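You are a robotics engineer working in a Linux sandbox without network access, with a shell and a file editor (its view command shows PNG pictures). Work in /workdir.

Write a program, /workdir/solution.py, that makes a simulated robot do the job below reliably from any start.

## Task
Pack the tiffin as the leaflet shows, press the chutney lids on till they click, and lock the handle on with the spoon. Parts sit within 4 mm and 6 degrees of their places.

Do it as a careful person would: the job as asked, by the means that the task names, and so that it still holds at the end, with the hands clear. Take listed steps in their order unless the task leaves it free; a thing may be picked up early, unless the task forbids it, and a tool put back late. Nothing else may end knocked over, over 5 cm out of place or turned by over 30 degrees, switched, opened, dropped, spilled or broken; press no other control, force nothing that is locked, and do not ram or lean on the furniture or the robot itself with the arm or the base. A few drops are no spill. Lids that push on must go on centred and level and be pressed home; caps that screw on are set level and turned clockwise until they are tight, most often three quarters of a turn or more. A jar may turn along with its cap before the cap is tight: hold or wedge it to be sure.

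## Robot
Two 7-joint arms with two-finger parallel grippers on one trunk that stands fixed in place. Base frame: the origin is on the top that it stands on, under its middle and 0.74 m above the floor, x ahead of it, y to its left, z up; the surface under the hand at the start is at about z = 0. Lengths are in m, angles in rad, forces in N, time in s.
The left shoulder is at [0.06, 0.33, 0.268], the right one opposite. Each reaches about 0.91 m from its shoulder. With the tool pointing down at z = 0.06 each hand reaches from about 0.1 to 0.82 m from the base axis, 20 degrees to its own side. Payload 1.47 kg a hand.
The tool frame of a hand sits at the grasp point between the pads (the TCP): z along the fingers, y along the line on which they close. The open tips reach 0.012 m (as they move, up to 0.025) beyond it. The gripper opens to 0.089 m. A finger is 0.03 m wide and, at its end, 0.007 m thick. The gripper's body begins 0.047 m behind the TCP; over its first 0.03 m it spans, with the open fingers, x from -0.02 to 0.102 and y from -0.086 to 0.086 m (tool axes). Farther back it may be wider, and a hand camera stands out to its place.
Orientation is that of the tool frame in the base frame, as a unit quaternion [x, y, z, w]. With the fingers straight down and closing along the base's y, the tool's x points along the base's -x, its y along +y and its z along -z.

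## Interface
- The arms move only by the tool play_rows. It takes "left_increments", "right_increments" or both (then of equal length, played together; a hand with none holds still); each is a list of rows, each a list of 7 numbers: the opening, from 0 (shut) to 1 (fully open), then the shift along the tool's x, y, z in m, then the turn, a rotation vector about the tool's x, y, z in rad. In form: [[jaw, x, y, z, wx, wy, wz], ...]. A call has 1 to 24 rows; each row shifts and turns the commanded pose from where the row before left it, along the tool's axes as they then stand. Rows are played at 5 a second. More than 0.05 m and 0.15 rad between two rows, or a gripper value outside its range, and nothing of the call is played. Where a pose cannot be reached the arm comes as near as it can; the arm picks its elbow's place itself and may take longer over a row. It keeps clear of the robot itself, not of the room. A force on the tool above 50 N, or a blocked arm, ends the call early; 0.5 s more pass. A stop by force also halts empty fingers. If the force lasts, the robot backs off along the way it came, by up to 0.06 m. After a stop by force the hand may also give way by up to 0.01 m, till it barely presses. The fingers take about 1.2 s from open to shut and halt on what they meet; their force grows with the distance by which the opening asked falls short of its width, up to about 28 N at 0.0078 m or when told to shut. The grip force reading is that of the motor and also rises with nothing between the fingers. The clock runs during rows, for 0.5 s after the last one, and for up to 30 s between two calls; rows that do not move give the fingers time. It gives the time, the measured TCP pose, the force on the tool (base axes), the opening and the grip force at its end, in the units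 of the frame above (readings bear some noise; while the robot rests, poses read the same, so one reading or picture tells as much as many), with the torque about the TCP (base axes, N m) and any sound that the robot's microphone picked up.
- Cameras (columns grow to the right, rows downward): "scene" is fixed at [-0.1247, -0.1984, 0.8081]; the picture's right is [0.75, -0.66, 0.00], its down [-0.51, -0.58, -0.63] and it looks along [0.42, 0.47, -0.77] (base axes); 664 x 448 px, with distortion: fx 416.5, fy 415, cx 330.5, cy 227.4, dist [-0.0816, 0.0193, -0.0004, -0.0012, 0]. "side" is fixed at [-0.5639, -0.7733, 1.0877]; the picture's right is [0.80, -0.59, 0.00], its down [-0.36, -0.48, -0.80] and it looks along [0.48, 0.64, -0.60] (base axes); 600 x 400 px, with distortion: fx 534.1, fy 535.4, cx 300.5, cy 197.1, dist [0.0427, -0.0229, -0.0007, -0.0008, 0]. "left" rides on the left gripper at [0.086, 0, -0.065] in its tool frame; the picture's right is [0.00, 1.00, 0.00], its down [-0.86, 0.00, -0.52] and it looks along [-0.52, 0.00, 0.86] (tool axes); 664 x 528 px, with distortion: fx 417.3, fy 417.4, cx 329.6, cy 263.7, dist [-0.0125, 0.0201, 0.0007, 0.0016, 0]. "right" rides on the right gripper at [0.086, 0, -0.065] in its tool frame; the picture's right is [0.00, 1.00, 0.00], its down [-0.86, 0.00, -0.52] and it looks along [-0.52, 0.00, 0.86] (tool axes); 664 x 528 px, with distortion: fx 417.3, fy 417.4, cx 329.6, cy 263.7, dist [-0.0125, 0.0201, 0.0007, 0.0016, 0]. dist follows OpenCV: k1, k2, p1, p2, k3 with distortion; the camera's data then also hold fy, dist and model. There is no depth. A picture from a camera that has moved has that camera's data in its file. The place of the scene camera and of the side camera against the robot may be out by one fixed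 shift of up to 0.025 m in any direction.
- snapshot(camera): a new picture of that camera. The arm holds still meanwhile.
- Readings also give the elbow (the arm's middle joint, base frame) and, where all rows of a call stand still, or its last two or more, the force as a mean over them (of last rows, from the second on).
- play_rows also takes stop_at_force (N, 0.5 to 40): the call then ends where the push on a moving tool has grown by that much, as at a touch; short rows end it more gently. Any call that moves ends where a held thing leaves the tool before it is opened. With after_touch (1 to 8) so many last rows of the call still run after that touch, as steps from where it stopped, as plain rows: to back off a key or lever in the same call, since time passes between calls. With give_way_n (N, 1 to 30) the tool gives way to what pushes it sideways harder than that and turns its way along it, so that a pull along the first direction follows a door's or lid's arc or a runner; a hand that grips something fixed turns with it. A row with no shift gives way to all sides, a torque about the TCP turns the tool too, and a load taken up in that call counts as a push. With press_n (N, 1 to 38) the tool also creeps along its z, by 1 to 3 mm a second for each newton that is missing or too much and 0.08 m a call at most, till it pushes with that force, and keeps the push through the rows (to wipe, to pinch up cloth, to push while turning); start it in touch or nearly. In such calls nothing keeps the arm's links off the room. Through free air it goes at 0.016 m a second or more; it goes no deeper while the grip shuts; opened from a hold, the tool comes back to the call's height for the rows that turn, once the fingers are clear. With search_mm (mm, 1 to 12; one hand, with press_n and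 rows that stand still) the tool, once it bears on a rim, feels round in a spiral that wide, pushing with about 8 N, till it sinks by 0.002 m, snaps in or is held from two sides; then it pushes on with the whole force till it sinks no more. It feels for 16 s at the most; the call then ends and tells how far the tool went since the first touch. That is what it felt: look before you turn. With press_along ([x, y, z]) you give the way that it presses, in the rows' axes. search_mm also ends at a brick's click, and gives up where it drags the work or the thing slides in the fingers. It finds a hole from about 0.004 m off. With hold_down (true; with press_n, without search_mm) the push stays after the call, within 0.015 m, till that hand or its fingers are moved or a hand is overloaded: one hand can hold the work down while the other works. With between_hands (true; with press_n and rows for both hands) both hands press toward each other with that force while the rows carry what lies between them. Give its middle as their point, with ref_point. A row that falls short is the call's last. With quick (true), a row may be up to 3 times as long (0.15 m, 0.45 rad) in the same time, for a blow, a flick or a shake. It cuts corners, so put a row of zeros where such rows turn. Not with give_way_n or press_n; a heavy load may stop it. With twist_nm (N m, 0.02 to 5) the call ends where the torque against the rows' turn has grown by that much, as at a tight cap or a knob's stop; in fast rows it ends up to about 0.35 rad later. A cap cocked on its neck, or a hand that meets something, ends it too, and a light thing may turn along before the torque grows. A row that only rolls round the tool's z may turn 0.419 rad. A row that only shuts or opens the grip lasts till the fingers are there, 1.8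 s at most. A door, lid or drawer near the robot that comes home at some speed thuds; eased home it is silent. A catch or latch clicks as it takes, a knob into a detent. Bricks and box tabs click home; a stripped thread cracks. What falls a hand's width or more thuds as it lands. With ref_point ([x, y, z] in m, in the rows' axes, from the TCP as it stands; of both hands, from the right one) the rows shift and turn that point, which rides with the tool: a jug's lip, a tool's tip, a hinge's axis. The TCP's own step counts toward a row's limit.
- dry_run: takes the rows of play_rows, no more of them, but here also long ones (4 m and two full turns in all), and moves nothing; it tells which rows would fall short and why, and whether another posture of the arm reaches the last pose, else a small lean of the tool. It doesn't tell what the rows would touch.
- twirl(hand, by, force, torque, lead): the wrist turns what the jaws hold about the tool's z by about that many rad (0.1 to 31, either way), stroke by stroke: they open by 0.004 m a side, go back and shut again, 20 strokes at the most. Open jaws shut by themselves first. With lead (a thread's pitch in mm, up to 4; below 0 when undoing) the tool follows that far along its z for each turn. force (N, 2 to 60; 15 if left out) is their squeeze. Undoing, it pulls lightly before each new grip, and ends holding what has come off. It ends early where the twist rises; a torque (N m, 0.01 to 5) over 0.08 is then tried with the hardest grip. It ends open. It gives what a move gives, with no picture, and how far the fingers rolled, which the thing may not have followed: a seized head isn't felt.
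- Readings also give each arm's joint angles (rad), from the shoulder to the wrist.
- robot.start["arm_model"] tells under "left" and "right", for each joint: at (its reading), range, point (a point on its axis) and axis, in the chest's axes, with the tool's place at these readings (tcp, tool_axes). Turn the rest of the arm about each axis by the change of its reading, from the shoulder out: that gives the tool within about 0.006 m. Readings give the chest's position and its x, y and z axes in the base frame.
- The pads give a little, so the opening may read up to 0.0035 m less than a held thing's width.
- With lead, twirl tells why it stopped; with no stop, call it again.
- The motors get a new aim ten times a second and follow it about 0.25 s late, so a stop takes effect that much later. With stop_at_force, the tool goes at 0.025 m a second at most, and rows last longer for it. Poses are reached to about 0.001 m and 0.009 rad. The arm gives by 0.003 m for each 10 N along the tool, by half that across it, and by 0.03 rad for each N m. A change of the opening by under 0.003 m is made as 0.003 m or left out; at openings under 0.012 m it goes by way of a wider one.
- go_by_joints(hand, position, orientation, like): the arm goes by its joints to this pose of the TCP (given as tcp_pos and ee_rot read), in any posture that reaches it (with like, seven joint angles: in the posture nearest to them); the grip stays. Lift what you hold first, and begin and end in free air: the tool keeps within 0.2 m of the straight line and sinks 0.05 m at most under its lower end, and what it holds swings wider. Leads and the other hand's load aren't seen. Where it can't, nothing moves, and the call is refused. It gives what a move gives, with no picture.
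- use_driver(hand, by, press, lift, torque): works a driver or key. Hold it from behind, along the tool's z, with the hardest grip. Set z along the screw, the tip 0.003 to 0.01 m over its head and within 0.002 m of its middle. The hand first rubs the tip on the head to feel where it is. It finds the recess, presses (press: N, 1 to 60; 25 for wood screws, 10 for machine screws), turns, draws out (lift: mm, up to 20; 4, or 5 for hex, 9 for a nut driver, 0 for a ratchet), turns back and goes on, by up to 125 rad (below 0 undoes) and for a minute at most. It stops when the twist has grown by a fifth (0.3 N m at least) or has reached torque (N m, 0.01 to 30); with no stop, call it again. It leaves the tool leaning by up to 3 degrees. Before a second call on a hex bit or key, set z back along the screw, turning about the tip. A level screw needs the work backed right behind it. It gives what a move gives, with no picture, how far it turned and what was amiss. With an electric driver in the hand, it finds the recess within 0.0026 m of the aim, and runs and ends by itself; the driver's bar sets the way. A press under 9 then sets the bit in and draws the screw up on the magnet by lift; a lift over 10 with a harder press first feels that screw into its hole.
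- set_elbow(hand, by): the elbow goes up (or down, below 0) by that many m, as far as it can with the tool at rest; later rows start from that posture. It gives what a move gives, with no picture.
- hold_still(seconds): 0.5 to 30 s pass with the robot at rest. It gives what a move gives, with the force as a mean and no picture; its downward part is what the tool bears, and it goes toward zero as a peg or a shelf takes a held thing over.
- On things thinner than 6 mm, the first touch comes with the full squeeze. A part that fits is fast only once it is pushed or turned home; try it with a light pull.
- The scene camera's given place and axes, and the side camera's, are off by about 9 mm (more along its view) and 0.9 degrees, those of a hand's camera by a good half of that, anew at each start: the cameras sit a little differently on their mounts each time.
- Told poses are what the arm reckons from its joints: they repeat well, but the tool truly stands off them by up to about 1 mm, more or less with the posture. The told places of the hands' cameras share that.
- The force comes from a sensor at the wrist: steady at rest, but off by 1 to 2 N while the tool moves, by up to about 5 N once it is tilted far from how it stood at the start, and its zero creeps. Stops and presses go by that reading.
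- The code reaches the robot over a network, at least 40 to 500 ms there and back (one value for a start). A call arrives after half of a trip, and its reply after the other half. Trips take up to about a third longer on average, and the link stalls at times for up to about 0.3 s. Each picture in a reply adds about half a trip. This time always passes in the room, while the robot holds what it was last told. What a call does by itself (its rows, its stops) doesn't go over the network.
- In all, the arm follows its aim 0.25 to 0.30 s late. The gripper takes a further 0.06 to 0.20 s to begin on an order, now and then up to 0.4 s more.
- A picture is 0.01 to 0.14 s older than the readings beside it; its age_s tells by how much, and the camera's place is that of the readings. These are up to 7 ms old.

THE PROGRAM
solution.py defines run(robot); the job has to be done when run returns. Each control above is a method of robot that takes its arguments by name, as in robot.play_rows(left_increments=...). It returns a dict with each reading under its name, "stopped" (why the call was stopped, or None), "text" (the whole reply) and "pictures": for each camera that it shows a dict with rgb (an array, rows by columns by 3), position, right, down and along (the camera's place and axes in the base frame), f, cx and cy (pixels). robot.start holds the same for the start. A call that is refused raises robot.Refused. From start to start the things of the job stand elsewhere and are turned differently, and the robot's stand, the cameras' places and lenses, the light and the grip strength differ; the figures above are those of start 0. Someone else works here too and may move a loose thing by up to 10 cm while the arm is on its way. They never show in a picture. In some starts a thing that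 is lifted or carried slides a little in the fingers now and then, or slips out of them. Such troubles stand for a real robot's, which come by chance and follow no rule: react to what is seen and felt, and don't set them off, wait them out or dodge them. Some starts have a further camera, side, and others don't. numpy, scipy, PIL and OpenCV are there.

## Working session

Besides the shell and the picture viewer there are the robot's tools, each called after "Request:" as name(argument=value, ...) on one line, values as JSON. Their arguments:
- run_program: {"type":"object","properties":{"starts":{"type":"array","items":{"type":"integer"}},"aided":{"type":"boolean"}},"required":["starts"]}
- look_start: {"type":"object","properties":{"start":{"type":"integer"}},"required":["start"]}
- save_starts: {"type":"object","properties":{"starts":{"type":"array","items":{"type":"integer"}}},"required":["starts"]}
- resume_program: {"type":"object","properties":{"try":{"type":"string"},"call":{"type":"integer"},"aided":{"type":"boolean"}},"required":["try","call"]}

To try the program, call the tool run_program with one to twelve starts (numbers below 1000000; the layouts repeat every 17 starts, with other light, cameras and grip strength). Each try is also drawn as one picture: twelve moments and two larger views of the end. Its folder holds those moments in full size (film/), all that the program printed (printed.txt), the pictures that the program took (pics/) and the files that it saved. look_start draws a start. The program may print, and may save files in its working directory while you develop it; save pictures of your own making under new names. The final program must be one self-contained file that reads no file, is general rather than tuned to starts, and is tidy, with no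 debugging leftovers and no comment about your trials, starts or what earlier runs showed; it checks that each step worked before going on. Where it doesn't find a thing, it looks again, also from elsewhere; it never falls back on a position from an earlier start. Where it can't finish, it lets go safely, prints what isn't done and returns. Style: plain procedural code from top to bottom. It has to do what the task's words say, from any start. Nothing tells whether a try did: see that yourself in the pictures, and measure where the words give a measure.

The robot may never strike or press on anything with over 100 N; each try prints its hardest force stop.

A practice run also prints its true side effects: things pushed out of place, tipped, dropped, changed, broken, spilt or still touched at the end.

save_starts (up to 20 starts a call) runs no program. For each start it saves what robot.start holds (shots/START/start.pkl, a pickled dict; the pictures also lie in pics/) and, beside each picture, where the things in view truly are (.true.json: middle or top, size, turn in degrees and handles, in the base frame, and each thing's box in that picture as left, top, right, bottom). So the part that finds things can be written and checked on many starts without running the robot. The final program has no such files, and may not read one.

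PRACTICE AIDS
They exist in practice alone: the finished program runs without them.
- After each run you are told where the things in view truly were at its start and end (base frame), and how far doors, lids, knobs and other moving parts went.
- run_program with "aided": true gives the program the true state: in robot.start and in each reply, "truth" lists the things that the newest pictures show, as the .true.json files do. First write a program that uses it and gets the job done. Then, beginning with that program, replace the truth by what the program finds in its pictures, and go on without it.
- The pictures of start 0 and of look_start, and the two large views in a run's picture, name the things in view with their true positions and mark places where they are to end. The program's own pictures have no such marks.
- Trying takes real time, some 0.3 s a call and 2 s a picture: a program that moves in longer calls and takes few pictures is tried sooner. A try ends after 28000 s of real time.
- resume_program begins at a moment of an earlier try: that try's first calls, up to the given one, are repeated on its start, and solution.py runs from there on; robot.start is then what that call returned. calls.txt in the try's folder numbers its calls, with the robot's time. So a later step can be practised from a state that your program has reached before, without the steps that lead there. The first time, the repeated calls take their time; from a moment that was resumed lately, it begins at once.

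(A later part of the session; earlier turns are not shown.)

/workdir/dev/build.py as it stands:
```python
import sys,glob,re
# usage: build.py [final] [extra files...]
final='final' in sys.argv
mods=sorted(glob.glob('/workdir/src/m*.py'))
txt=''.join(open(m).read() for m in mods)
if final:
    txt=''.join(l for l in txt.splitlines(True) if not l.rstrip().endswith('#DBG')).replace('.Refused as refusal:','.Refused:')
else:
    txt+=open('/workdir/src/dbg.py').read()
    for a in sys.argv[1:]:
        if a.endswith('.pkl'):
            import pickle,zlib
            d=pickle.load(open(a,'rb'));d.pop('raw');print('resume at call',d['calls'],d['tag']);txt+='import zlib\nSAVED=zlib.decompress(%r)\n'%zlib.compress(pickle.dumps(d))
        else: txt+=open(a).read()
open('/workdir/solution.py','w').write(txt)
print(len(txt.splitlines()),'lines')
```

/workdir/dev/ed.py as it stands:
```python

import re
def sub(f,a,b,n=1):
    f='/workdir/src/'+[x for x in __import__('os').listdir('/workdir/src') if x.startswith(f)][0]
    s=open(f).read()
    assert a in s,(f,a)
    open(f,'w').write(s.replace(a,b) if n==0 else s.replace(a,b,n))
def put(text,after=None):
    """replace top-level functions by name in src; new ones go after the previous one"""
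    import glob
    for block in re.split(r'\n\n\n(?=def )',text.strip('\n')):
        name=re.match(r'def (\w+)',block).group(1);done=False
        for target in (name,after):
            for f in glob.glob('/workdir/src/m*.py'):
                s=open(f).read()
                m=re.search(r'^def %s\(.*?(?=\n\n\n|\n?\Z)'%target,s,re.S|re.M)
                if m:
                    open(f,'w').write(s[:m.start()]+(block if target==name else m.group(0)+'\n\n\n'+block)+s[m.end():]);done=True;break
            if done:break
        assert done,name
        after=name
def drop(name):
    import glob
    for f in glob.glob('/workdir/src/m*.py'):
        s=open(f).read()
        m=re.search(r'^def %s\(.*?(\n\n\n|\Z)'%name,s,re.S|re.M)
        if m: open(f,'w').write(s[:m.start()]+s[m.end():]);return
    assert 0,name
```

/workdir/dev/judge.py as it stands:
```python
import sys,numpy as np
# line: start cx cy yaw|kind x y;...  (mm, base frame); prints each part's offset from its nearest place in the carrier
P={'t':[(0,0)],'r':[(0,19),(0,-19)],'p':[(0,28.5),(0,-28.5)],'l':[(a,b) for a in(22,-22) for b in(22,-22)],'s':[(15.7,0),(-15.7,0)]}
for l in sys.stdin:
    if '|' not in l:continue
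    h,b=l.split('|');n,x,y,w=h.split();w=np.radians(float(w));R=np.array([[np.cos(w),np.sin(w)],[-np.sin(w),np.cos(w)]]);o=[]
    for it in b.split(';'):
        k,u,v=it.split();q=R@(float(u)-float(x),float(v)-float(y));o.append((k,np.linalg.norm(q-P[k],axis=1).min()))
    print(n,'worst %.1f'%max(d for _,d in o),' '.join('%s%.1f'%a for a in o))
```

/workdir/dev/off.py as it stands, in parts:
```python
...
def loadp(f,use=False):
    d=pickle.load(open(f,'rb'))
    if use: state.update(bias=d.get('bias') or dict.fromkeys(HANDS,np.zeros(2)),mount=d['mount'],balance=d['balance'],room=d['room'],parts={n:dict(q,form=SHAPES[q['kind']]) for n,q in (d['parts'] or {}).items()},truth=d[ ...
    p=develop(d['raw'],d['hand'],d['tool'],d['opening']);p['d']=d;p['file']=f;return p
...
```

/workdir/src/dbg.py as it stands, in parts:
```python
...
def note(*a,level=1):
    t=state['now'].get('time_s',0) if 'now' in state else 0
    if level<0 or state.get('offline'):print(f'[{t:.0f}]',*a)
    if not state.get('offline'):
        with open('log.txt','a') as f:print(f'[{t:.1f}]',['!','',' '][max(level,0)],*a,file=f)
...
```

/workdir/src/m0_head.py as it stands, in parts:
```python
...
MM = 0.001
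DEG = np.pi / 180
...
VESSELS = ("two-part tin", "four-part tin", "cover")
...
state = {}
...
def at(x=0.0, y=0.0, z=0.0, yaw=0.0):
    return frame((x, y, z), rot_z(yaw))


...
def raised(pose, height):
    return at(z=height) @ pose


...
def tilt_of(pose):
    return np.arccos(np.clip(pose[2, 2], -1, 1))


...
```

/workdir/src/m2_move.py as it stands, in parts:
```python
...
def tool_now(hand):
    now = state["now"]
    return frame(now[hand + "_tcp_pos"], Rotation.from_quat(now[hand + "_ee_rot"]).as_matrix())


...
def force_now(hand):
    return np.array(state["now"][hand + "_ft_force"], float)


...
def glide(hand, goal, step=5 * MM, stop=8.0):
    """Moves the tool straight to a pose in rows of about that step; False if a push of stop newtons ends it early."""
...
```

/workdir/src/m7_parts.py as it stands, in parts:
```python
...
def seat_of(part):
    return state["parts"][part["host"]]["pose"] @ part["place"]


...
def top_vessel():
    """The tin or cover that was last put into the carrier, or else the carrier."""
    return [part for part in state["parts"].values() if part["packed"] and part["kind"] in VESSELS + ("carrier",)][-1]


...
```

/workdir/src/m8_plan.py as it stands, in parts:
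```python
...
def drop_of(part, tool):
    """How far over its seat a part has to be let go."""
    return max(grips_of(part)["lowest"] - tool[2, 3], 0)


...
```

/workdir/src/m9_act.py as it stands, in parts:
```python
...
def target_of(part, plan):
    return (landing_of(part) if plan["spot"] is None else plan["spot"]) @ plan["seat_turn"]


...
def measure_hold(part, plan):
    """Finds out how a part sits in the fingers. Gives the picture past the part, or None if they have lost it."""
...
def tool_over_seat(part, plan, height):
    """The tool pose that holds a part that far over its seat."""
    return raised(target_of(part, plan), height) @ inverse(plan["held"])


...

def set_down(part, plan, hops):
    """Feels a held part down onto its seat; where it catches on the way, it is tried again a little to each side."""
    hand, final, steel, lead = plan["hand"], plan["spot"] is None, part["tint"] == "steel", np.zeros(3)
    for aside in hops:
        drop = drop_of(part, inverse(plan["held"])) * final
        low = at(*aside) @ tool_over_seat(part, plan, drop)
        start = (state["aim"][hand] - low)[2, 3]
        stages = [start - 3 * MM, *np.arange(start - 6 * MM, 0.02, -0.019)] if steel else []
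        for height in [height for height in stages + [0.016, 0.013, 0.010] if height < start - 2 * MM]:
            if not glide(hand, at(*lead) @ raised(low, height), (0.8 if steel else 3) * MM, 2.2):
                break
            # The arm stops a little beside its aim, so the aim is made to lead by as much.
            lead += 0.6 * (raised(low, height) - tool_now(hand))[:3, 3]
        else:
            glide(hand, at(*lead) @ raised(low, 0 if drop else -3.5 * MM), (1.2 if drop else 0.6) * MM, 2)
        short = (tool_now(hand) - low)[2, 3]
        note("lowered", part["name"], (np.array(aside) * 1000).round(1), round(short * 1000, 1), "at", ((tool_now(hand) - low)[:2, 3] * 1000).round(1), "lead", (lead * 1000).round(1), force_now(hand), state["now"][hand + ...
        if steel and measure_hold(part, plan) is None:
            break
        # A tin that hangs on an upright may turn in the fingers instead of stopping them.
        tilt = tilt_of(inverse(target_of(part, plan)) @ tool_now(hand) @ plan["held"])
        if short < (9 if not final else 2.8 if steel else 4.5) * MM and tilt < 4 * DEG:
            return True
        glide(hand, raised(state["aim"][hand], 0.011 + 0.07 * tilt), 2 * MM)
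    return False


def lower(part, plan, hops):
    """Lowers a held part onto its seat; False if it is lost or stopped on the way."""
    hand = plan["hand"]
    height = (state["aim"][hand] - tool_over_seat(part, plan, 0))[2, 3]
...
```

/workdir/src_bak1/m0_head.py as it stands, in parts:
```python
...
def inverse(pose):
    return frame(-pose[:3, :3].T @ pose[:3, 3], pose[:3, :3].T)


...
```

```bash
cd /workdir && sed -n '/^LEAFLET/,/^]/p;/^LEAFLET/,/)]$/p' src/m0_head.py | head -30; cat > dev/t_nest.py <<'E'
exec(open('dev/off.py').read())
import re
for run in sorted(glob.glob('runs/05[0467]_start*')+glob.glob('runs/06[68]_start*')+glob.glob('runs/077_start*')):
    last=None;seq={}
    for l in open(run+'/log.txt'):
        m=re.search(r'picture (\d+) (\w+) hold (middle tin|upper tin|cover)',l)
        if m: last=(int(m.group(1)),m.group(3),m.group(2))
        m=re.search(r'lowered (middle tin|upper tin|cover) \[\s*(\S+)\s+(\S+?)\s*\] (\S+) at \[\s*(\S+)\s+(\S+?)\s*\]',l)
        if m and last and last[1]==m.group(1):
            seq.setdefault(m.group(1),[last,[]])[1].append([float(v) for v in m.groups()[1:]])
    for name,(last,H) in seq.items():
        try: loadp(f'{run}/p{last[0]:03d}.pkl',True)
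        except Exception as e: continue
        P=state['parts'];below=P[{'middle tin':'lower tin','upper tin':'middle tin','cover':'upper tin'}[name]]
        off=(below['pose']-seat_of(P[name]))[:2,3]*1000
        print(run[5:],name[:5],last[2][0],'below',off.round(1),'|',' '.join('(%.1f,%.1f)%s'%(h[0]+h[3],h[1]+h[4],'OK' if h[2]<2.8 else 'x%d'%h[2]) for h in H[:7]))
E
python3 dev/t_nest.py
```

```text
LEAFLET = (
LEAFLET = (
    ("carrier", "carrier", "steel", "carrier", (0, 0, 0)),
    ("carrier", "carrier", "steel", "carrier", (0, 0, 0)),
    ("lower tin", "two-part tin", "steel", "carrier", (0, 0, 4)),
    ("lower tin", "two-part tin", "steel", "carrier", (0, 0, 4)),
    ("first roll", "roll", "yellow", "lower tin", (0, 19, 6)),
    ("first roll", "roll", "yellow", "lower tin", (0, 19, 6)),
    ("second roll", "roll", "yellow", "lower tin", (0, -19, 6)),
    ("second roll", "roll", "yellow", "lower tin", (0, -19, 6)),
    ("middle tin", "two-part tin", "steel", "carrier", (0, 0, 48)),
    ("middle tin", "two-part tin", "steel", "carrier", (0, 0, 48)),
    ("red pot", "pot", "red", "middle tin", (0, 28.5, 6)),
    ("red pot", "pot", "red", "middle tin", (0, 28.5, 6)),
    ("green pot", "pot", "green", "middle tin", (0, -28.5, 6)),
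    ("green pot", "pot", "green", "middle tin", (0, -28.5, 6)),
    ("red lid", "lid", "red", "red pot", (0, 0, 21)),
    ("red lid", "lid", "red", "red pot", (0, 0, 21)),
    ("green lid", "lid", "green", "green pot", (0, 0, 21)),
    ("green lid", "lid", "green", "green pot", (0, 0, 21)),
    ("upper tin", "four-part tin", "steel", "carrier", (0, 0, 92)),
    ("upper tin", "four-part tin", "steel", "carrier", (0, 0, 92)),
    ("first laddu", "laddu", "orange", "upper tin", (22, 22, 6)),
    ("first laddu", "laddu", "orange", "upper tin", (22, 22, 6)),
    ("second laddu", "laddu", "orange", "upper tin", (-22, -22, 6)),
    ("second laddu", "laddu", "orange", "upper tin", (-22, -22, 6)),
    ("third laddu", "laddu", "orange", "upper tin", (-22, 22, 6)),
    ("third laddu", "laddu", "orange", "upper tin", (-22, 22, 6)),
    ("fourth laddu", "laddu", "orange", "upper tin", (22, -22, 6)),
    ("fourth laddu", "laddu", "orange", "upper tin", (22, -22, 6)),
050_start46 middl l below [ 0.5 -0.1] | (-0.1,0.2)OK
050_start46 upper l below [-0.9  0.5] | (0.3,0.1)OK
050_start46 cover l below [-0.5 -0.2] | (0.2,0.5)OK
050_start47 middl l below [-0.4 -0.9] | (0.0,-0.5)x5 (0.9,-0.6)x5 (-1.0,-0.3)x5 (0.6,-1.0)OK
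050_start47 upper l below [ 0.1 -0. ] | (-0.5,0.0)OK
050_start47 cover l below [-0.4  0.8] | (0.0,-0.4)x24 (1.1,-0.3)OK
050_start49 middl l below [ 1.1 -0.3] | (0.4,0.0)OK
050_start50 middl r below [1.  0.4] | (0.8,0.3)OK
050_start50 upper l below [0.7 0.1] | (-0.4,-0.1)OK
050_start50 cover r below [-0.2  0.6] | (-0.4,0.3)OK
054_start51 middl l below [-0.9  0.8] | (0.3,-0.3)OK
054_start51 upper l below [-0.2  0.5] | (0.1,0.1)OK
054_start51 cover l below [0.4 1. ] | (0.3,0.1)x25 (1.1,-0.5)OK
054_start52 middl l below [-1.  -1.1] | (0.0,0.4)x84 (0.2,-0.3)x3 (-0.2,0.7)x4 (0.0,-1.0)OK
054_start52 upper l below [ 0.1 -1.2] | (0.6,0.2)x81 (1.1,-0.1)x82 (0.0,0.2)x82 (0.3,-0.7)x82 (0.6,0.6)OK
054_start52 cover l below [ 0.3 -1.3] | (0.1,0.1)x26 (0.2,0.1)x26 (-0.1,0.6)x26 (0.9,-0.5)x28 (0.5,0.9)x27 (0.4,-0.5)x25 (1.3,-0.9)x28
054_start53 middl l below [-0.2  1.2] | (-0.5,0.3)x10 (1.1,0.0)x3 (-0.2,0.8)x2 (0.3,-0.9)x5 (0.3,1.1)OK
054_start54 middl l below [-0.5 -0.6] | (0.0,-0.6)OK
054_start54 upper l below [ 0.7 -0.4] | (0.9,0.5)OK
054_start54 cover r below [ 0.2 -0.1] | (0.1,-0.5)OK
054_start55 middl l below [ 0.1 -0.6] | (-0.1,-0.4)OK
054_start55 upper l below [ 0.5 -0.8] | (-0.7,-0.1)OK
054_start55 cover r below [0.4 0.3] | (-0.3,-0.3)OK
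054_start56 middl l below [0.5 0.5] | (0.2,0.8)x4 (1.2,0.4)x2 (-0.3,0.8)x4 (0.7,-0.5)x4 (0.8,-0.1)OK
054_start56 upper l below [-0.9 -0.4] | (-0.4,-0.2)x5 (1.5,0.1)x5 (-0.6,0.8)OK
054_start56 cover l below [-0.7 -0.4] | (-0.3,-0.6)x15 (1.1,-0.1)x5 (-0.1,1.0)OK
056_start57 middl l below [ 0.2 -0.2] | (0.6,0.1)OK
056_start57 upper r below [-1.2 -1. ] | (-0.1,0.5)x5 (0.6,0.1)x5 (-0.4,0.3)x4 (0.0,-0.8)x4 (0.4,0.9)x5 (-0.3,-0.4)OK
056_start57 cover l below [-1.4 -0.5] | (-0.2,0.4)x4 (0.7,0.0)x4 (-0.2,0.4)OK
056_start58 middl l below [ 0.7 -0.1] | (0.2,-0.3)OK
056_start58 upper l below [-0.2  0.2] | (0.1,-0.4)x81 (0.8,-0.2)x81 (-0.3,0.9)x41 (0.2,-0.7)OK
056_start58 cover r below [ 0.3 -0.5] | (0.7,0.4)x31 (0.6,-0.1)OK
056_start59 middl l below [0.  0.2] | (0.2,-0.1)OK
056_start59 upper l below [-0.7  0.2] | (0.3,0.4)OK
056_start59 cover l below [-0.8  0.4] | (-0.2,0.0)OK
056_start60 middl r below [-0.7 -0.3] | (0.2,-0.1)OK
056_start60 upper l below [0.3 0.2] | (0.4,-0.1)x82 (0.9,-0.1)x60 (0.2,0.3)x69 (0.2,-0.2)x46 (0.2,0.5)x45 (0.0,-0.9)x55 (1.3,-0.1)OK
056_start60 cover l below [-1.  -0.2] | (0.4,0.4)OK
056_start61 middl l below [-0.5  0.6] | (-0.2,0.5)OK
056_start61 upper l below [-0.1  0.4] | (0.2,0.4)OK
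056_start61 cover l below [-0.2  1.1] | (-0.8,-0.5)x24 (0.9,-0.1)x20 (-0.7,0.0)x30 (0.6,-1.4)x32 (0.0,-0.3)x24 (0.4,-0.9)OK
056_start62 middl l below [0.2 0.7] | (0.0,-0.8)OK
056_start62 upper l below [ 0.3 -0.3] | (0.2,0.3)OK
056_start62 cover l below [ 1.3 -0.7] | (-0.4,0.4)x16 (1.2,-0.1)OK
057_start60 upper l below [-0.8  0.1] | (0.0,-0.4)OK
057_start60 cover r below [ 0.3 -0.7] | (-0.2,-0.3)OK
057_start61 cover l below [ 0.9 -1.4] | (0.2,-0.2)x4 (1.4,-0.2)x4 (0.0,0.7)x5 (0.4,-0.6)OK
057_start63 upper l below [-1.1  0.4] | (-0.2,0.0)x3 (0.7,0.2)x4 (-0.5,0.6)OK
057_start63 cover l below [0.2 0.2] | (-0.2,0.4)OK
057_start64 upper l below [-0.1 -0.6] | (-0.3,-0.2)OK
068_start92 middl l below [ 1.2 -0.3] | (0.2,-0.2)x4 (1.5,-0.1)OK
068_start92 upper l below [-1.1  0.6] | (-0.3,-0.1)OK
068_start92 cover l below [1.1 0.4] | (-0.1,0.4)OK
068_start93 middl l below [ 0.1 -0.2] | (0.0,-0.5)OK
068_start93 upper l below [ 0.3 -0.1] | (-1.0,0.1)OK
068_start93 cover l below [-0.6  1.1] | (-0.2,-0.3)OK
077_start93 middl l below [1.1 0.5] | (-0.4,-0.6)x5 (1.3,-0.4)OK
077_start93 upper l below [0.8 0.1] | (0.1,0.0)OK
077_start93 cover l below [-1.2  1.1] | (-0.2,-1.3)x5 (1.1,-0.2)x5 (-1.1,0.2)OK
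077_start95 middl l below [-0.2 -0.7] | (0.1,-0.1)x4 (1.2,0.0)x4 (-0.8,0.1)x5 (-0.1,-0.9)OK
077_start95 upper l below [ 0.1 -0.4] | (0.1,-0.1)OK
077_start95 cover l below [-0.4 -0.6] | (-0.1,0.1)OK
077_start96 middl r below [0.3 1. ] | (1.1,0.6)OK
077_start96 upper l below [0.8 0.8] | (0.3,-0.5)x4 (0.8,-0.2)OK
077_start96 cover l below [-1.2 -0.3] | (-0.1,0.5)x5 (0.5,-0.2)x4 (-0.2,0.8)OK
077_start97 middl l below [-0.6  0.2] | (0.3,0.6)OK
077_start97 upper l below [-0.3  0.9] | (-0.4,-0.3)x15 (0.8,-0.7)x5 (-0.6,0.7)OK
077_start97 cover l below [-0.9  0.7] | (0.2,-0.3)x3 (1.0,0.2)x4 (-0.6,-0.3)OK
```

```bash
cd /workdir && python3 - <<'E'
exec(open('/workdir/dev/ed.py').read())
put('''def set_down(part, plan, hops):
    """Feels a held part down onto its seat; where it catches on the way, it is tried again a little to each side.

    A tin goes down midway between the uprights, and at the last over to the middle of the one that it nests in.
    """
    hand, final, steel, lead = plan["hand"], plan["spot"] is None, part["tint"] == "steel", np.zeros(3)
    nest = 0.8 * (top_vessel()["pose"] - seat_of(top_vessel()))[:2, 3] * (final and part["kind"] in VESSELS)
    for aside in hops:
        drop = drop_of(part, inverse(plan["held"])) * final
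        low = at(*aside) @ tool_over_seat(part, plan, drop)
        start = (state["aim"][hand] - low)[2, 3]
        stages = [start - 3 * MM, *np.arange(start - 6 * MM, 0.02, -0.019)] if steel else []
        for height in [height for height in stages + [0.016, 0.013, 0.010] if height < start - 2 * MM]:
            stage = at(*nest * (height < 0.015), height) @ low
            if not glide(hand, at(*lead) @ stage, (0.8 if steel else 3) * MM, 2.2):
                break
            # The arm stops a little beside its aim, so the aim is made to lead by as much.
            lead += 0.6 * (stage - tool_now(hand))[:3, 3]
        else:
            glide(hand, at(*lead) @ at(*nest, 0 if drop else -3.5 * MM) @ low, (1.2 if drop else 0.6) * MM, 2)
        short = (tool_now(hand) - low)[2, 3]
        note("lowered", part["name"], (np.array(aside) * 1000).round(1), round(short * 1000, 1), "at", ((tool_now(hand) - low)[:2, 3] * 1000).round(1), "lead", (lead * 1000).round(1), force_now(hand), state["now"][hand + "_torque"])  #DBG
        if steel and measure_hold(part, plan) is None:
            break
        # A tin that hangs on an upright may turn in the fingers instead of stopping them.
        tilt = tilt_of(inverse(target_of(part, plan)) @ tool_now(hand) @ plan["held"])
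        if short < (9 if not final else 2.8 if steel else 4.5) * MM and tilt < 4 * DEG:
            return True
        glide(hand, raised(state["aim"][hand], 0.011 + 0.07 * tilt), 2 * MM)
    return False''')
E
grep -n -A4 "^def raised\|^def at(" src/m0_head.py; python3 dev/build.py
```

```text
78:def at(x=0.0, y=0.0, z=0.0, yaw=0.0):
79-    return frame((x, y, z), rot_z(yaw))
80-
81-
82-def twist(six):
--
95:def raised(pose, height):
96-    return at(z=height) @ pose
97-
98-
99-def yaw_of(pose):
2254 lines
```

Request:
run_program(starts=[98,99,100,101,102,103])

```text
start 98: the program ran to its end; ended at 1416 s after 707 calls; force stops 0; side effects: none; picture: runs/078_start98/film.png
truly, at the start (base frame, m): tiffin carrier middle [0.245, 0.173, 0.09], turned -171.0 degrees; two-part tiffin tin middle [0.233, 0.339, 0.025], turned -99.0 degrees; two-part tiffin tin middle [0.173, 0.522, 0.025], turned -96.0 degrees; four-part tiffin tin middle [0.422, 0.467, 0.025], turned -2.0 degrees; shallow tiffin cover middle [0.406, 0.292, 0.009], turned -98.0 degrees; carrying handle middle [0.414, 0.109, 0.025], turned 0.0 degrees; locking spoon middle [0.4, -0.085, 0.019], turned -102.0 degrees; cheela roll middle [0.249, 0.017, 0.015], turned -2.0 degrees; cheela roll middle [0.249, -0.043, 0.015], turned 3.0 degrees; laddu middle [0.218, -0.102, 0.019], turned 90.0 degrees; laddu middle [0.218, -0.164, 0.019], turned 160.0 degrees; laddu middle [0.28, -0.102, 0.019], turned -130.0 degrees; laddu middle [0.28, -0.164, 0.019], turned -60.0 degrees; mint chutney pot middle [0.578, -0.103, 0.014], turned 123.0 degrees; tomato chutney pot middle [0.135, -0.03, 0.014], turned -73.0 degrees; chutney pot lid middle [0.388, -0.241, 0.005], turned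 69.0 degrees
truly, at the end (base frame, m): tiffin carrier middle [0.247, 0.161, 0.09], turned 178.0 degrees; two-part tiffin tin middle [0.246, 0.161, 0.029], turned 179.0 degrees; two-part tiffin tin middle [0.246, 0.161, 0.073], turned 179.0 degrees; four-part tiffin tin middle [0.248, 0.173, 0.122], turned -171.0 degrees; shallow tiffin cover middle [0.406, 0.292, 0.009], turned -98.0 degrees; carrying handle middle [0.414, 0.109, 0.025], turned 0.0 degrees; locking spoon middle [0.4, -0.085, 0.019], turned -102.0 degrees; cheela roll middle [0.246, 0.142, 0.021], turned -1.0 degrees; cheela roll middle [0.247, 0.182, 0.021], turned -1.0 degrees; laddu middle [0.218, -0.102, 0.019], turned 90.0 degrees; laddu middle [0.218, -0.164, 0.019], turned 160.0 degrees; laddu middle [0.28, -0.102, 0.019], turned -130.0 degrees; laddu middle [0.28, -0.164, 0.019], turned -60.0 degrees; mint chutney pot middle [0.242, 0.19, 0.068], turned -27.0 degrees; tomato chutney pot middle [0.244, 0.134, 0.068], turned 4.0 degrees; chutney pot lid middle [0.242, 0.19, 0.08], turned -111.0 degrees
Not in place: upper tin, first laddu, second laddu, third laddu, fourth laddu, cover, handle, spoon
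{'search': 15, 'lowered': 18, ' plan ': 17}

start 99: the program ran to its end; ended at 2233 s after 1224 calls; force stops 0; side effects: none; picture: runs/078_start99/film.png
truly, at the start (base frame, m): tiffin carrier middle [0.174, 0.013, 0.09], turned -94.0 degrees; two-part tiffin tin middle [0.275, 0.213, 0.025], turned -123.0 degrees; two-part tiffin tin middle [0.262, 0.415, 0.025], turned 47.0 degrees; four-part tiffin tin middle [0.443, 0.289, 0.025], turned -93.0 degrees; shallow tiffin cover middle [0.461, 0.093, 0.009], turned -94.0 degrees; carrying handle middle [0.464, -0.041, 0.025], turned 0.0 degrees; locking spoon middle [0.503, -0.212, 0.019], turned -83.0 degrees; cheela roll middle [0.282, -0.135, 0.015], turned 2.0 degrees; cheela roll middle [0.286, -0.194, 0.015], turned 7.0 degrees; laddu middle [0.259, -0.255, 0.019], turned 94.0 degrees; laddu middle [0.263, -0.317, 0.019], turned 164.0 degrees; laddu middle [0.321, -0.251, 0.019], turned -126.0 degrees; laddu middle [0.325, -0.313, 0.019], turned -56.0 degrees; mint chutney pot middle [0.293, -0.002, 0.014], turned 115.0 degrees; tomato chutney pot middle [0.417, -0.187, 0.014], turned 112.0 degrees; chutney pot lid middle [0.582, -0.353, 0.005], turned -109.0 degrees
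truly, at the end (base frame, m): tiffin carrier middle [0.172, 0.013, 0.09], turned -93.0 degrees; two-part tiffin tin middle [0.173, 0.012, 0.029], turned -93.0 degrees; two-part tiffin tin middle [0.173, 0.012, 0.073], turned 86.0 degrees; four-part tiffin tin middle [0.172, 0.012, 0.117], turned 87.0 degrees; shallow tiffin cover middle [0.172, 0.013, 0.145], turned 86.0 degrees; carrying handle middle [0.172, 0.014, 0.178], turned -93.0 degrees; locking spoon middle [0.172, -0.003, 0.161], turned -94.0 degrees; cheela roll middle [0.152, 0.014, 0.021], turned -93.0 degrees; cheela roll middle [0.193, 0.011, 0.021], turned 87.0 degrees; laddu middle [0.149, -0.009, 0.112], turned 134.0 degrees; laddu middle [0.151, 0.036, 0.112], turned 137.0 degrees; laddu middle [0.194, 0.033, 0.112], turned 88.0 degrees; laddu middle [0.192, -0.01, 0.112], turned 99.0 degrees; mint chutney pot middle [0.144, 0.013, 0.068], turned 96.0 degrees; tomato chutney pot middle [0.2, 0.01, 0.068], turned -80.0 degrees; chutney pot lid middle [0.144, 0.013, 0.08], turned 98.0 degrees
The tiffin is packed and locked.
{'search': 5, 'left the tool': 1, 'lowered': 15, ' plan ': 33}

start 100: the program ran to its end; ended at 2582 s after 1344 calls; force stops 0; side effects: none; picture: runs/078_start100/film.png
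truly, at the start (base frame, m): tiffin carrier middle [0.242, 0.297, 0.09], turned 115.0 degrees; two-part tiffin tin middle [0.169, 0.485, 0.025], turned -78.0 degrees; four-part tiffin tin middle [0.497, 0.624, 0.025], turned -104.0 degrees; shallow tiffin cover middle [0.457, 0.405, 0.009], turned -88.0 degrees; carrying handle middle [0.46, 0.263, 0.025], turned -2.0 degrees; locking spoon middle [0.498, 0.085, 0.019], turned -84.0 degrees; cheela roll middle [0.205, 0.14, 0.015], turned 0.0 degrees; cheela roll middle [0.207, 0.08, 0.015], turned 5.0 degrees; laddu middle [0.178, 0.02, 0.019], turned 92.0 degrees; laddu middle [0.179, -0.042, 0.019], turned 162.0 degrees; laddu middle [0.239, 0.022, 0.019], turned -128.0 degrees; laddu middle [0.241, -0.04, 0.019], turned -58.0 degrees; mint chutney pot middle [0.349, 0.03, 0.014], turned 36.0 degrees; tomato chutney pot middle [0.631, 0.055, 0.014], turned -64.0 degrees; chutney pot lid middle [0.552, -0.004, 0.005], turned -5.0 degrees; chutney pot lid middle [0.447, -0.104, 0.005], turned 28.0 degrees
truly, at the end (base frame, m): tiffin carrier middle [0.238, 0.296, 0.09], turned 114.0 degrees; two-part tiffin tin middle [0.238, 0.297, 0.029], turned -66.0 degrees; two-part tiffin tin middle [0.238, 0.297, 0.073], turned 114.0 degrees; four-part tiffin tin middle [0.238, 0.297, 0.117], turned 114.0 degrees; shallow tiffin cover middle [0.238, 0.296, 0.145], turned 114.0 degrees; carrying handle middle [0.238, 0.296, 0.178], turned 113.0 degrees; locking spoon middle [0.243, 0.281, 0.161], turned -66.0 degrees; cheela roll middle [0.257, 0.305, 0.021], turned 113.0 degrees; cheela roll middle [0.219, 0.288, 0.021], turned -67.0 degrees; laddu middle [0.227, 0.267, 0.112], turned 154.0 degrees; laddu middle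 [0.249, 0.327, 0.112], turned 150.0 degrees; laddu middle [0.205, 0.31, 0.112], turned 155.0 degrees; laddu middle [0.267, 0.288, 0.112], turned 121.0 degrees; mint chutney pot middle [0.211, 0.286, 0.068], turned 14.0 degrees; tomato chutney pot middle [0.263, 0.308, 0.068], turned 19.0 degrees; chutney pot lid middle [0.211, 0.286, 0.08], turned 109.0 degrees
The tiffin is packed and locked.
{'refused': 4, 'search': 5, 'left the tool': 3, 'fall short': 3, 'lowered': 20, ' plan ': 41}

start 101: the program ran to its end; ended at 2303 s after 1081 calls; force stops 0; side effects: none; picture: runs/078_start101/film.png
truly, at the start (base frame, m): tiffin carrier middle [0.162, 0.006, 0.09], turned -75.0 degrees; two-part tiffin tin middle [0.309, 0.188, 0.025], turned -88.0 degrees; two-part tiffin tin middle [0.334, 0.352, 0.025], turned -2.0 degrees; four-part tiffin tin middle [0.503, 0.341, 0.025], turned -180.0 degrees; shallow tiffin cover middle [0.462, 0.089, 0.009], turned -88.0 degrees; carrying handle middle [0.464, -0.041, 0.025], turned 0.0 degrees; locking spoon middle [0.512, -0.225, 0.019], turned -88.0 degrees; cheela roll middle [0.309, -0.143, 0.015], turned -4.0 degrees; cheela roll middle [0.307, -0.203, 0.015], turned 1.0 degrees; laddu middle [0.274, -0.261, 0.019], turned 88.0 degrees; laddu middle [0.272, -0.323, 0.019], turned 158.0 degrees; laddu middle [0.336, -0.263, 0.019], turned -132.0 degrees; laddu middle [0.334, -0.325, 0.019], turned -62.0 degrees; mint chutney pot middle [0.61, -0.278, 0.014], turned -16.0 degrees; tomato chutney pot middle [0.165, -0.187, 0.014], turned 86.0 degrees; chutney pot lid middle [0.434, -0.174, 0.005], turned -143.0 degrees
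truly, at the end (base frame, m): tiffin carrier middle [0.161, 0.005, 0.09], turned -74.0 degrees; two-part tiffin tin middle [0.162, 0.007, 0.073], turned -74.0 degrees; two-part tiffin tin middle [0.161, 0.006, 0.029], turned 105.0 degrees; four-part tiffin tin middle [0.161, 0.006, 0.117], turned -74.0 degrees; shallow tiffin cover middle [0.161, 0.006, 0.145], turned 105.0 degrees; carrying handle middle [0.161, 0.006, 0.178], turned -75.0 degrees; locking spoon middle [0.165, -0.009, 0.161], turned -74.0 degrees; cheela roll middle [0.18, 0.012, 0.021], turned 106.0 degrees; cheela roll middle [0.141, 0.0, 0.021], turned -75.0 degrees; laddu middle [0.176, 0.033, 0.112], turned -19.0 degrees; laddu middle [0.146, -0.021, 0.112], turned -143.0 degrees; laddu middle [0.133, 0.021, 0.112], turned 150.0 degrees; laddu middle [0.188, -0.008, 0.112], turned 127.0 degrees; mint chutney pot middle [0.133, -0.002, 0.068], turned 135.0 degrees; tomato chutney pot middle [0.19, 0.014, 0.068], turned -108.0 degrees; chutney pot lid middle [0.133, -0.002, 0.08], turned 97.0 degrees
The tiffin is packed and locked.
{'lowered': 15, ' plan ': 28}

start 102: the program ran to its end; ended at 2075 s after 1100 calls; force stops 0; side effects: none; picture: runs/078_start102/film.png
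truly, at the start (base frame, m): tiffin carrier middle [0.254, 0.364, 0.09], turned -90.0 degrees; two-part tiffin tin middle [0.098, 0.518, 0.025], turned 175.0 degrees; two-part tiffin tin middle [0.176, 0.673, 0.025], turned -169.0 degrees; four-part tiffin tin middle [0.386, 0.739, 0.025], turned 137.0 degrees; shallow tiffin cover middle [0.396, 0.47, 0.009], turned -89.0 degrees; carrying handle middle [0.411, 0.322, 0.025], turned -2.0 degrees; locking spoon middle [0.45, 0.132, 0.019], turned -87.0 degrees; cheela roll middle [0.236, 0.238, 0.015], turned -4.0 degrees; cheela roll middle [0.233, 0.179, 0.015], turned 1.0 degrees; laddu middle [0.2, 0.121, 0.019], turned 88.0 degrees; laddu middle [0.197, 0.059, 0.019], turned 158.0 degrees; laddu middle [0.262, 0.118, 0.019], turned -132.0 degrees; laddu middle [0.259, 0.056, 0.019], turned -62.0 degrees; mint chutney pot middle [0.125, -0.072, 0.014], turned -137.0 degrees; tomato chutney pot middle [0.381, 0.171, 0.014], turned 24.0 degrees; chutney pot lid middle [0.628, 0.04, 0.005], turned 91.0 degrees
truly, at the end (base frame, m): tiffin carrier middle [0.248, 0.364, 0.09], turned -90.0 degrees; two-part tiffin tin middle [0.247, 0.365, 0.073], turned 90.0 degrees; two-part tiffin tin middle [0.247, 0.366, 0.029], turned 90.0 degrees; four-part tiffin tin middle [0.247, 0.365, 0.117], turned -90.0 degrees; shallow tiffin cover middle [0.247, 0.365, 0.145], turned 90.0 degrees; carrying handle middle [0.247, 0.365, 0.178], turned -89.0 degrees; locking spoon middle [0.247, 0.348, 0.161], turned -90.0 degrees; cheela roll middle [0.227, 0.365, 0.021], turned -89.0 degrees; cheela roll middle [0.267, 0.366, 0.021], turned 90.0 degrees; laddu middle [0.226, 0.342, 0.112], turned -97.0 degrees; laddu middle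 [0.269, 0.387, 0.112], turned -164.0 degrees; laddu middle [0.225, 0.387, 0.112], turned -124.0 degrees; laddu middle [0.27, 0.344, 0.112], turned 93.0 degrees; mint chutney pot middle [0.218, 0.365, 0.068], turned -152.0 degrees; tomato chutney pot middle [0.275, 0.365, 0.068], turned -156.0 degrees; chutney pot lid middle [0.218, 0.365, 0.08], turned 31.0 degrees
The tiffin is packed and locked.
{'lowered': 17, ' plan ': 23}

start 103: the program ran to its end; ended at 2650 s after 1234 calls; force stops 0; side effects: none; picture: runs/078_start103/film.png
truly, at the start (base frame, m): tiffin carrier middle [0.249, 0.307, 0.09], turned -83.0 degrees; two-part tiffin tin middle [0.197, 0.485, 0.025], turned 16.0 degrees; two-part tiffin tin middle [0.236, 0.679, 0.025], turned -130.0 degrees; four-part tiffin tin middle [0.459, 0.606, 0.025], turned -98.0 degrees; shallow tiffin cover middle [0.435, 0.398, 0.009], turned -108.0 degrees; carrying handle middle [0.441, 0.237, 0.025], turned 4.0 degrees; locking spoon middle [0.433, 0.0, 0.019], turned -89.0 degrees; cheela roll middle [0.236, 0.155, 0.015], turned -23.0 degrees; cheela roll middle [0.215, 0.098, 0.015], turned -18.0 degrees; laddu middle [0.165, 0.054, 0.019], turned 69.0 degrees; laddu middle [0.143, -0.004, 0.019], turned 139.0 degrees; laddu middle [0.223, 0.032, 0.019], turned -151.0 degrees; laddu middle [0.201, -0.026, 0.019], turned -81.0 degrees; mint chutney pot middle [0.555, 0.045, 0.014], turned -1.0 degrees; tomato chutney pot middle [0.495, -0.065, 0.014], turned 173.0 degrees; chutney pot lid middle [0.36, -0.053, 0.005], turned -92.0 degrees
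truly, at the end (base frame, m): tiffin carrier middle [0.248, 0.307, 0.09], turned -83.0 degrees; two-part tiffin tin middle [0.248, 0.308, 0.029], turned -82.0 degrees; two-part tiffin tin middle [0.248, 0.307, 0.073], turned -82.0 degrees; four-part tiffin tin middle [0.248, 0.307, 0.117], turned 98.0 degrees; shallow tiffin cover middle [0.247, 0.307, 0.145], turned 98.0 degrees; carrying handle middle [0.248, 0.307, 0.178], turned -83.0 degrees; locking spoon middle [0.251, 0.293, 0.161], turned -83.0 degrees; cheela roll middle [0.228, 0.304, 0.021], turned -82.0 degrees; cheela roll middle [0.267, 0.311, 0.021], turned 98.0 degrees; laddu middle [0.227, 0.28, 0.112], turned 171.0 degrees; laddu middle [0.266, 0.332, 0.112], turned 98.0 degrees; laddu middle [0.222, 0.326, 0.112], turned -102.0 degrees; laddu middle [0.272, 0.289, 0.112], turned 101.0 degrees; mint chutney pot middle [0.218, 0.304, 0.068], turned -8.0 degrees; tomato chutney pot middle [0.275, 0.312, 0.068], turned 30.0 degrees; chutney pot lid middle [0.218, 0.304, 0.08], turned 171.0 degrees
The tiffin is packed and locked.
{'refused': 2, 'lowered': 25, ' plan ': 33}
```

```bash
cd /workdir; ls runs | tail -8; diff -rq src src_bak9; python3 dev/judge.py <<'E'
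99 172 13 -93|t 173 12;t 172 14;s 172 -3;r 152 14;r 193 11;l 149 -9;l 151 36;l 194 33;l 192 -10;p 144 13;p 200 10
100 238 296 114|t 238 297;s 243 281;r 257 305;r 219 288;l 227 267;l 249 327;l 205 310;l 267 288;p 211 286;p 263 308
101 161 5 -74|t 162 7;t 161 6;s 165 -9;r 180 12;r 141 0;l 176 33;l 146 -21;l 133 21;l 188 -8;p 133 -2;p 190 14
102 248 364 -90|t 247 365;t 247 366;s 247 348;r 227 365;r 267 366;l 226 342;l 269 387;l 225 387;l 270 344;p 218 365;p 275 365
103 248 307 -83|t 248 308;t 247 307;s 251 293;r 228 304;r 267 311;l 227 280;l 266 332;l 222 326;l 272 289;p 218 304;p 275 312
E
grep -n "upper tin" runs/078_start98/log.txt | cut -c1-190 | head -70
```

```text
077_start96
077_start97
078_start100
078_start101
078_start102
078_start103
078_start98
078_start99
Files src/m8_plan.py and src_bak9/m8_plan.py differ
Files src/m9_act.py and src_bak9/m9_act.py differ
Only in src_bak9: solution.py
99 worst 2.3 t1.4 t1.0 s0.9 r1.0 r2.3 l1.2 l0.2 l1.4 l0.8 p1.6 p1.6
100 worst 4.9 t1.0 s1.5 r2.1 r1.7 l0.2 l2.0 l4.9 l3.2 p1.9 p1.1
101 worst 2.2 t2.2 t1.0 s1.1 r1.9 r1.8 l0.8 l1.2 l1.2 l2.1 p1.0 p2.0
102 worst 2.2 t1.4 t2.2 s1.0 r2.2 r2.0 l0.0 l1.4 l1.4 l2.0 p1.8 p1.8
103 worst 3.1 t1.0 t1.0 s1.9 r1.3 r1.7 l3.1 l1.3 l1.5 l1.3 p1.8 p2.0
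95:[167.3]   found upper tin 0.88 [ 0.4215  0.4659 -0.0003] -1.6
671:[1155.5]  plan upper tin 1.0 left [-0.4891 -0.2036 -0.      2.2114  0.      1.1337  2.6251] [ 0.8333 -0.6551  0.      2.567  -0.      1.2297  0.9801] False
686:[1174.7]  plan upper tin 0.7 left [-0.4891 -0.2036 -0.      2.2114  0.      1.1337  2.6251] [ 0.8348 -0.6567  0.      2.5679  0.      1.2303  0.9742] False
692:[1191.7]   picture 94 left pick upper tin
693:[1191.7]  track upper tin 0.84 moved [ 0.8 -0.4  0.  -0.   0.  -3.4] true None pick upper tin
699:[1202.8]   picture 95 left pick upper tin
704:[1217.0]   picture 96 left hold upper tin
705:[1217.0]  hold upper tin -0.07 0.52 slid [   0.2    0.    11.7 -104.3   21.4    0.4] true None 0.0045
706:[1217.0] ! SLID upper tin
707:[1217.0]  track carrier 0.28 moved [-0.8  1.3  0.  -0.   0.  -1.9] true None hold upper tin
710:[1221.0]   picture 97 left hold upper tin
711:[1221.0]  hold upper tin 0.56 0.75 slid [-1.   0.2  7.  68.1 -0.7 -1.9] true None 0.0045
712:[1221.0] ! SLID upper tin
713:[1221.0]  track carrier 0.44 moved [  2.    1.6   0.   -0.    0.  -53.9] true None hold upper tin
722:[1240.7]  lowered upper tin [0 0] 39.0 at [0.2 0.2] lead [ 0.3  0.5 -0.3] [0.6 0.2 0.7] [-0.05, 0.05, 0.02]
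723:[1241.9]   picture 98 left hold upper tin
724:[1241.9]  hold upper tin 0.29 0.73 slid [-1.1  0.2  0.6 71.8 38.2 -2.9] true None 0.0048
725:[1241.9] ! SLID upper tin
729:[1246.1]  lowered upper tin [1.5 0. ] 54.1 at [-1.7 -0.5] lead [ 0.3  0.5 -0.3] [ 0.4 -0.1 -0.6] [-0.06, 0.08, 0.03]
730:[1247.3]   picture 99 left hold upper tin
731:[1247.3]  hold upper tin 0.51 0.75 slid [  0.4   0.2  -0.3 -42.4  15.9   5.4] true None 0.0045
732:[1247.3] ! SLID upper tin
739:[1261.2]  lowered upper tin [0.3 1.5] 36.3 at [0.5 0.4] lead [ 0.3 -0.8 -0.3] [ 1.4  0.4 -0.5] [-0.1, 0.1, -0.03]
740:[1262.4]   picture 100 left hold upper tin
741:[1262.4]  hold upper tin 0.71 0.75 slid [-0.2  0.3 -0.3 11.3 19.3  5.8] true None 0.0045
748:[1275.7]  lowered upper tin [-1.4  0.5] 18.2 at [-0.  -0.4] lead [ 0.5 -0.6 -1.2] [ 2.   0.4 -0.8] [-0.09, 0.05, -0.07]
749:[1276.8]   picture 101 left hold upper tin
750:[1276.8]  hold upper tin 0.6 0.63 slid [ 0.1  0.3 -0.3  1.9 21.   5.7] true None 0.0045
754:[1280.8]  lowered upper tin [-0.8 -1.3] 27.2 at [-0.5  0.2] lead [ 0.5 -0.6 -1.2] [ 0.8 -0.1 -0.5] [-0.07, 0.09, 0.01]
755:[1282.0]   picture 102 left hold upper tin
756:[1282.0]  hold upper tin 0.67 0.71 slid [-0.1  0.3 -0.4 -8.6 26.3  4.1] true None 0.0045
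762:[1290.2]  lowered upper tin [ 1.1 -1. ] 25.8 at [0.1 0.1] lead [ 1.3 -0.5 -0.2] [ 0.2  0.3 -0.5] [-0.08, 0.11, 0.04]
763:[1291.4]   picture 103 left hold upper tin
764:[1291.4]  hold upper tin 0.56 0.69 slid [ -0.4   0.1  -0.  -14.3  26.5   5.9] true None 0.0048
765:[1291.4] ! SLID upper tin
774:[1308.4]  lowered upper tin [1.1 1. ] 2.4 at [ 0.4 -0.8] lead [ 1.   0.1 -0.4] [ 0.7  0.3 -0.5] [-0.11, 0.11, 0.03]
775:[1309.6]   picture 104 left hold upper tin
776:[1309.6]  hold upper tin 0.3 0.5 slid [-0.1  0.3 -0.8 28.2  4.7  2. ] true None 0.0045
777:[1309.6] ! SLID upper tin
798:[1344.2] ! search upper tin 0 0.73 [0.2473 0.1716 0.0942] 0 None
818:[1373.0] ! search upper tin 0 0.78 [0.2473 0.1722 0.0958] 0 None
838:[1408.5] ! search upper tin 0 0.77 [0.2473 0.1723 0.0961] 0 None
```

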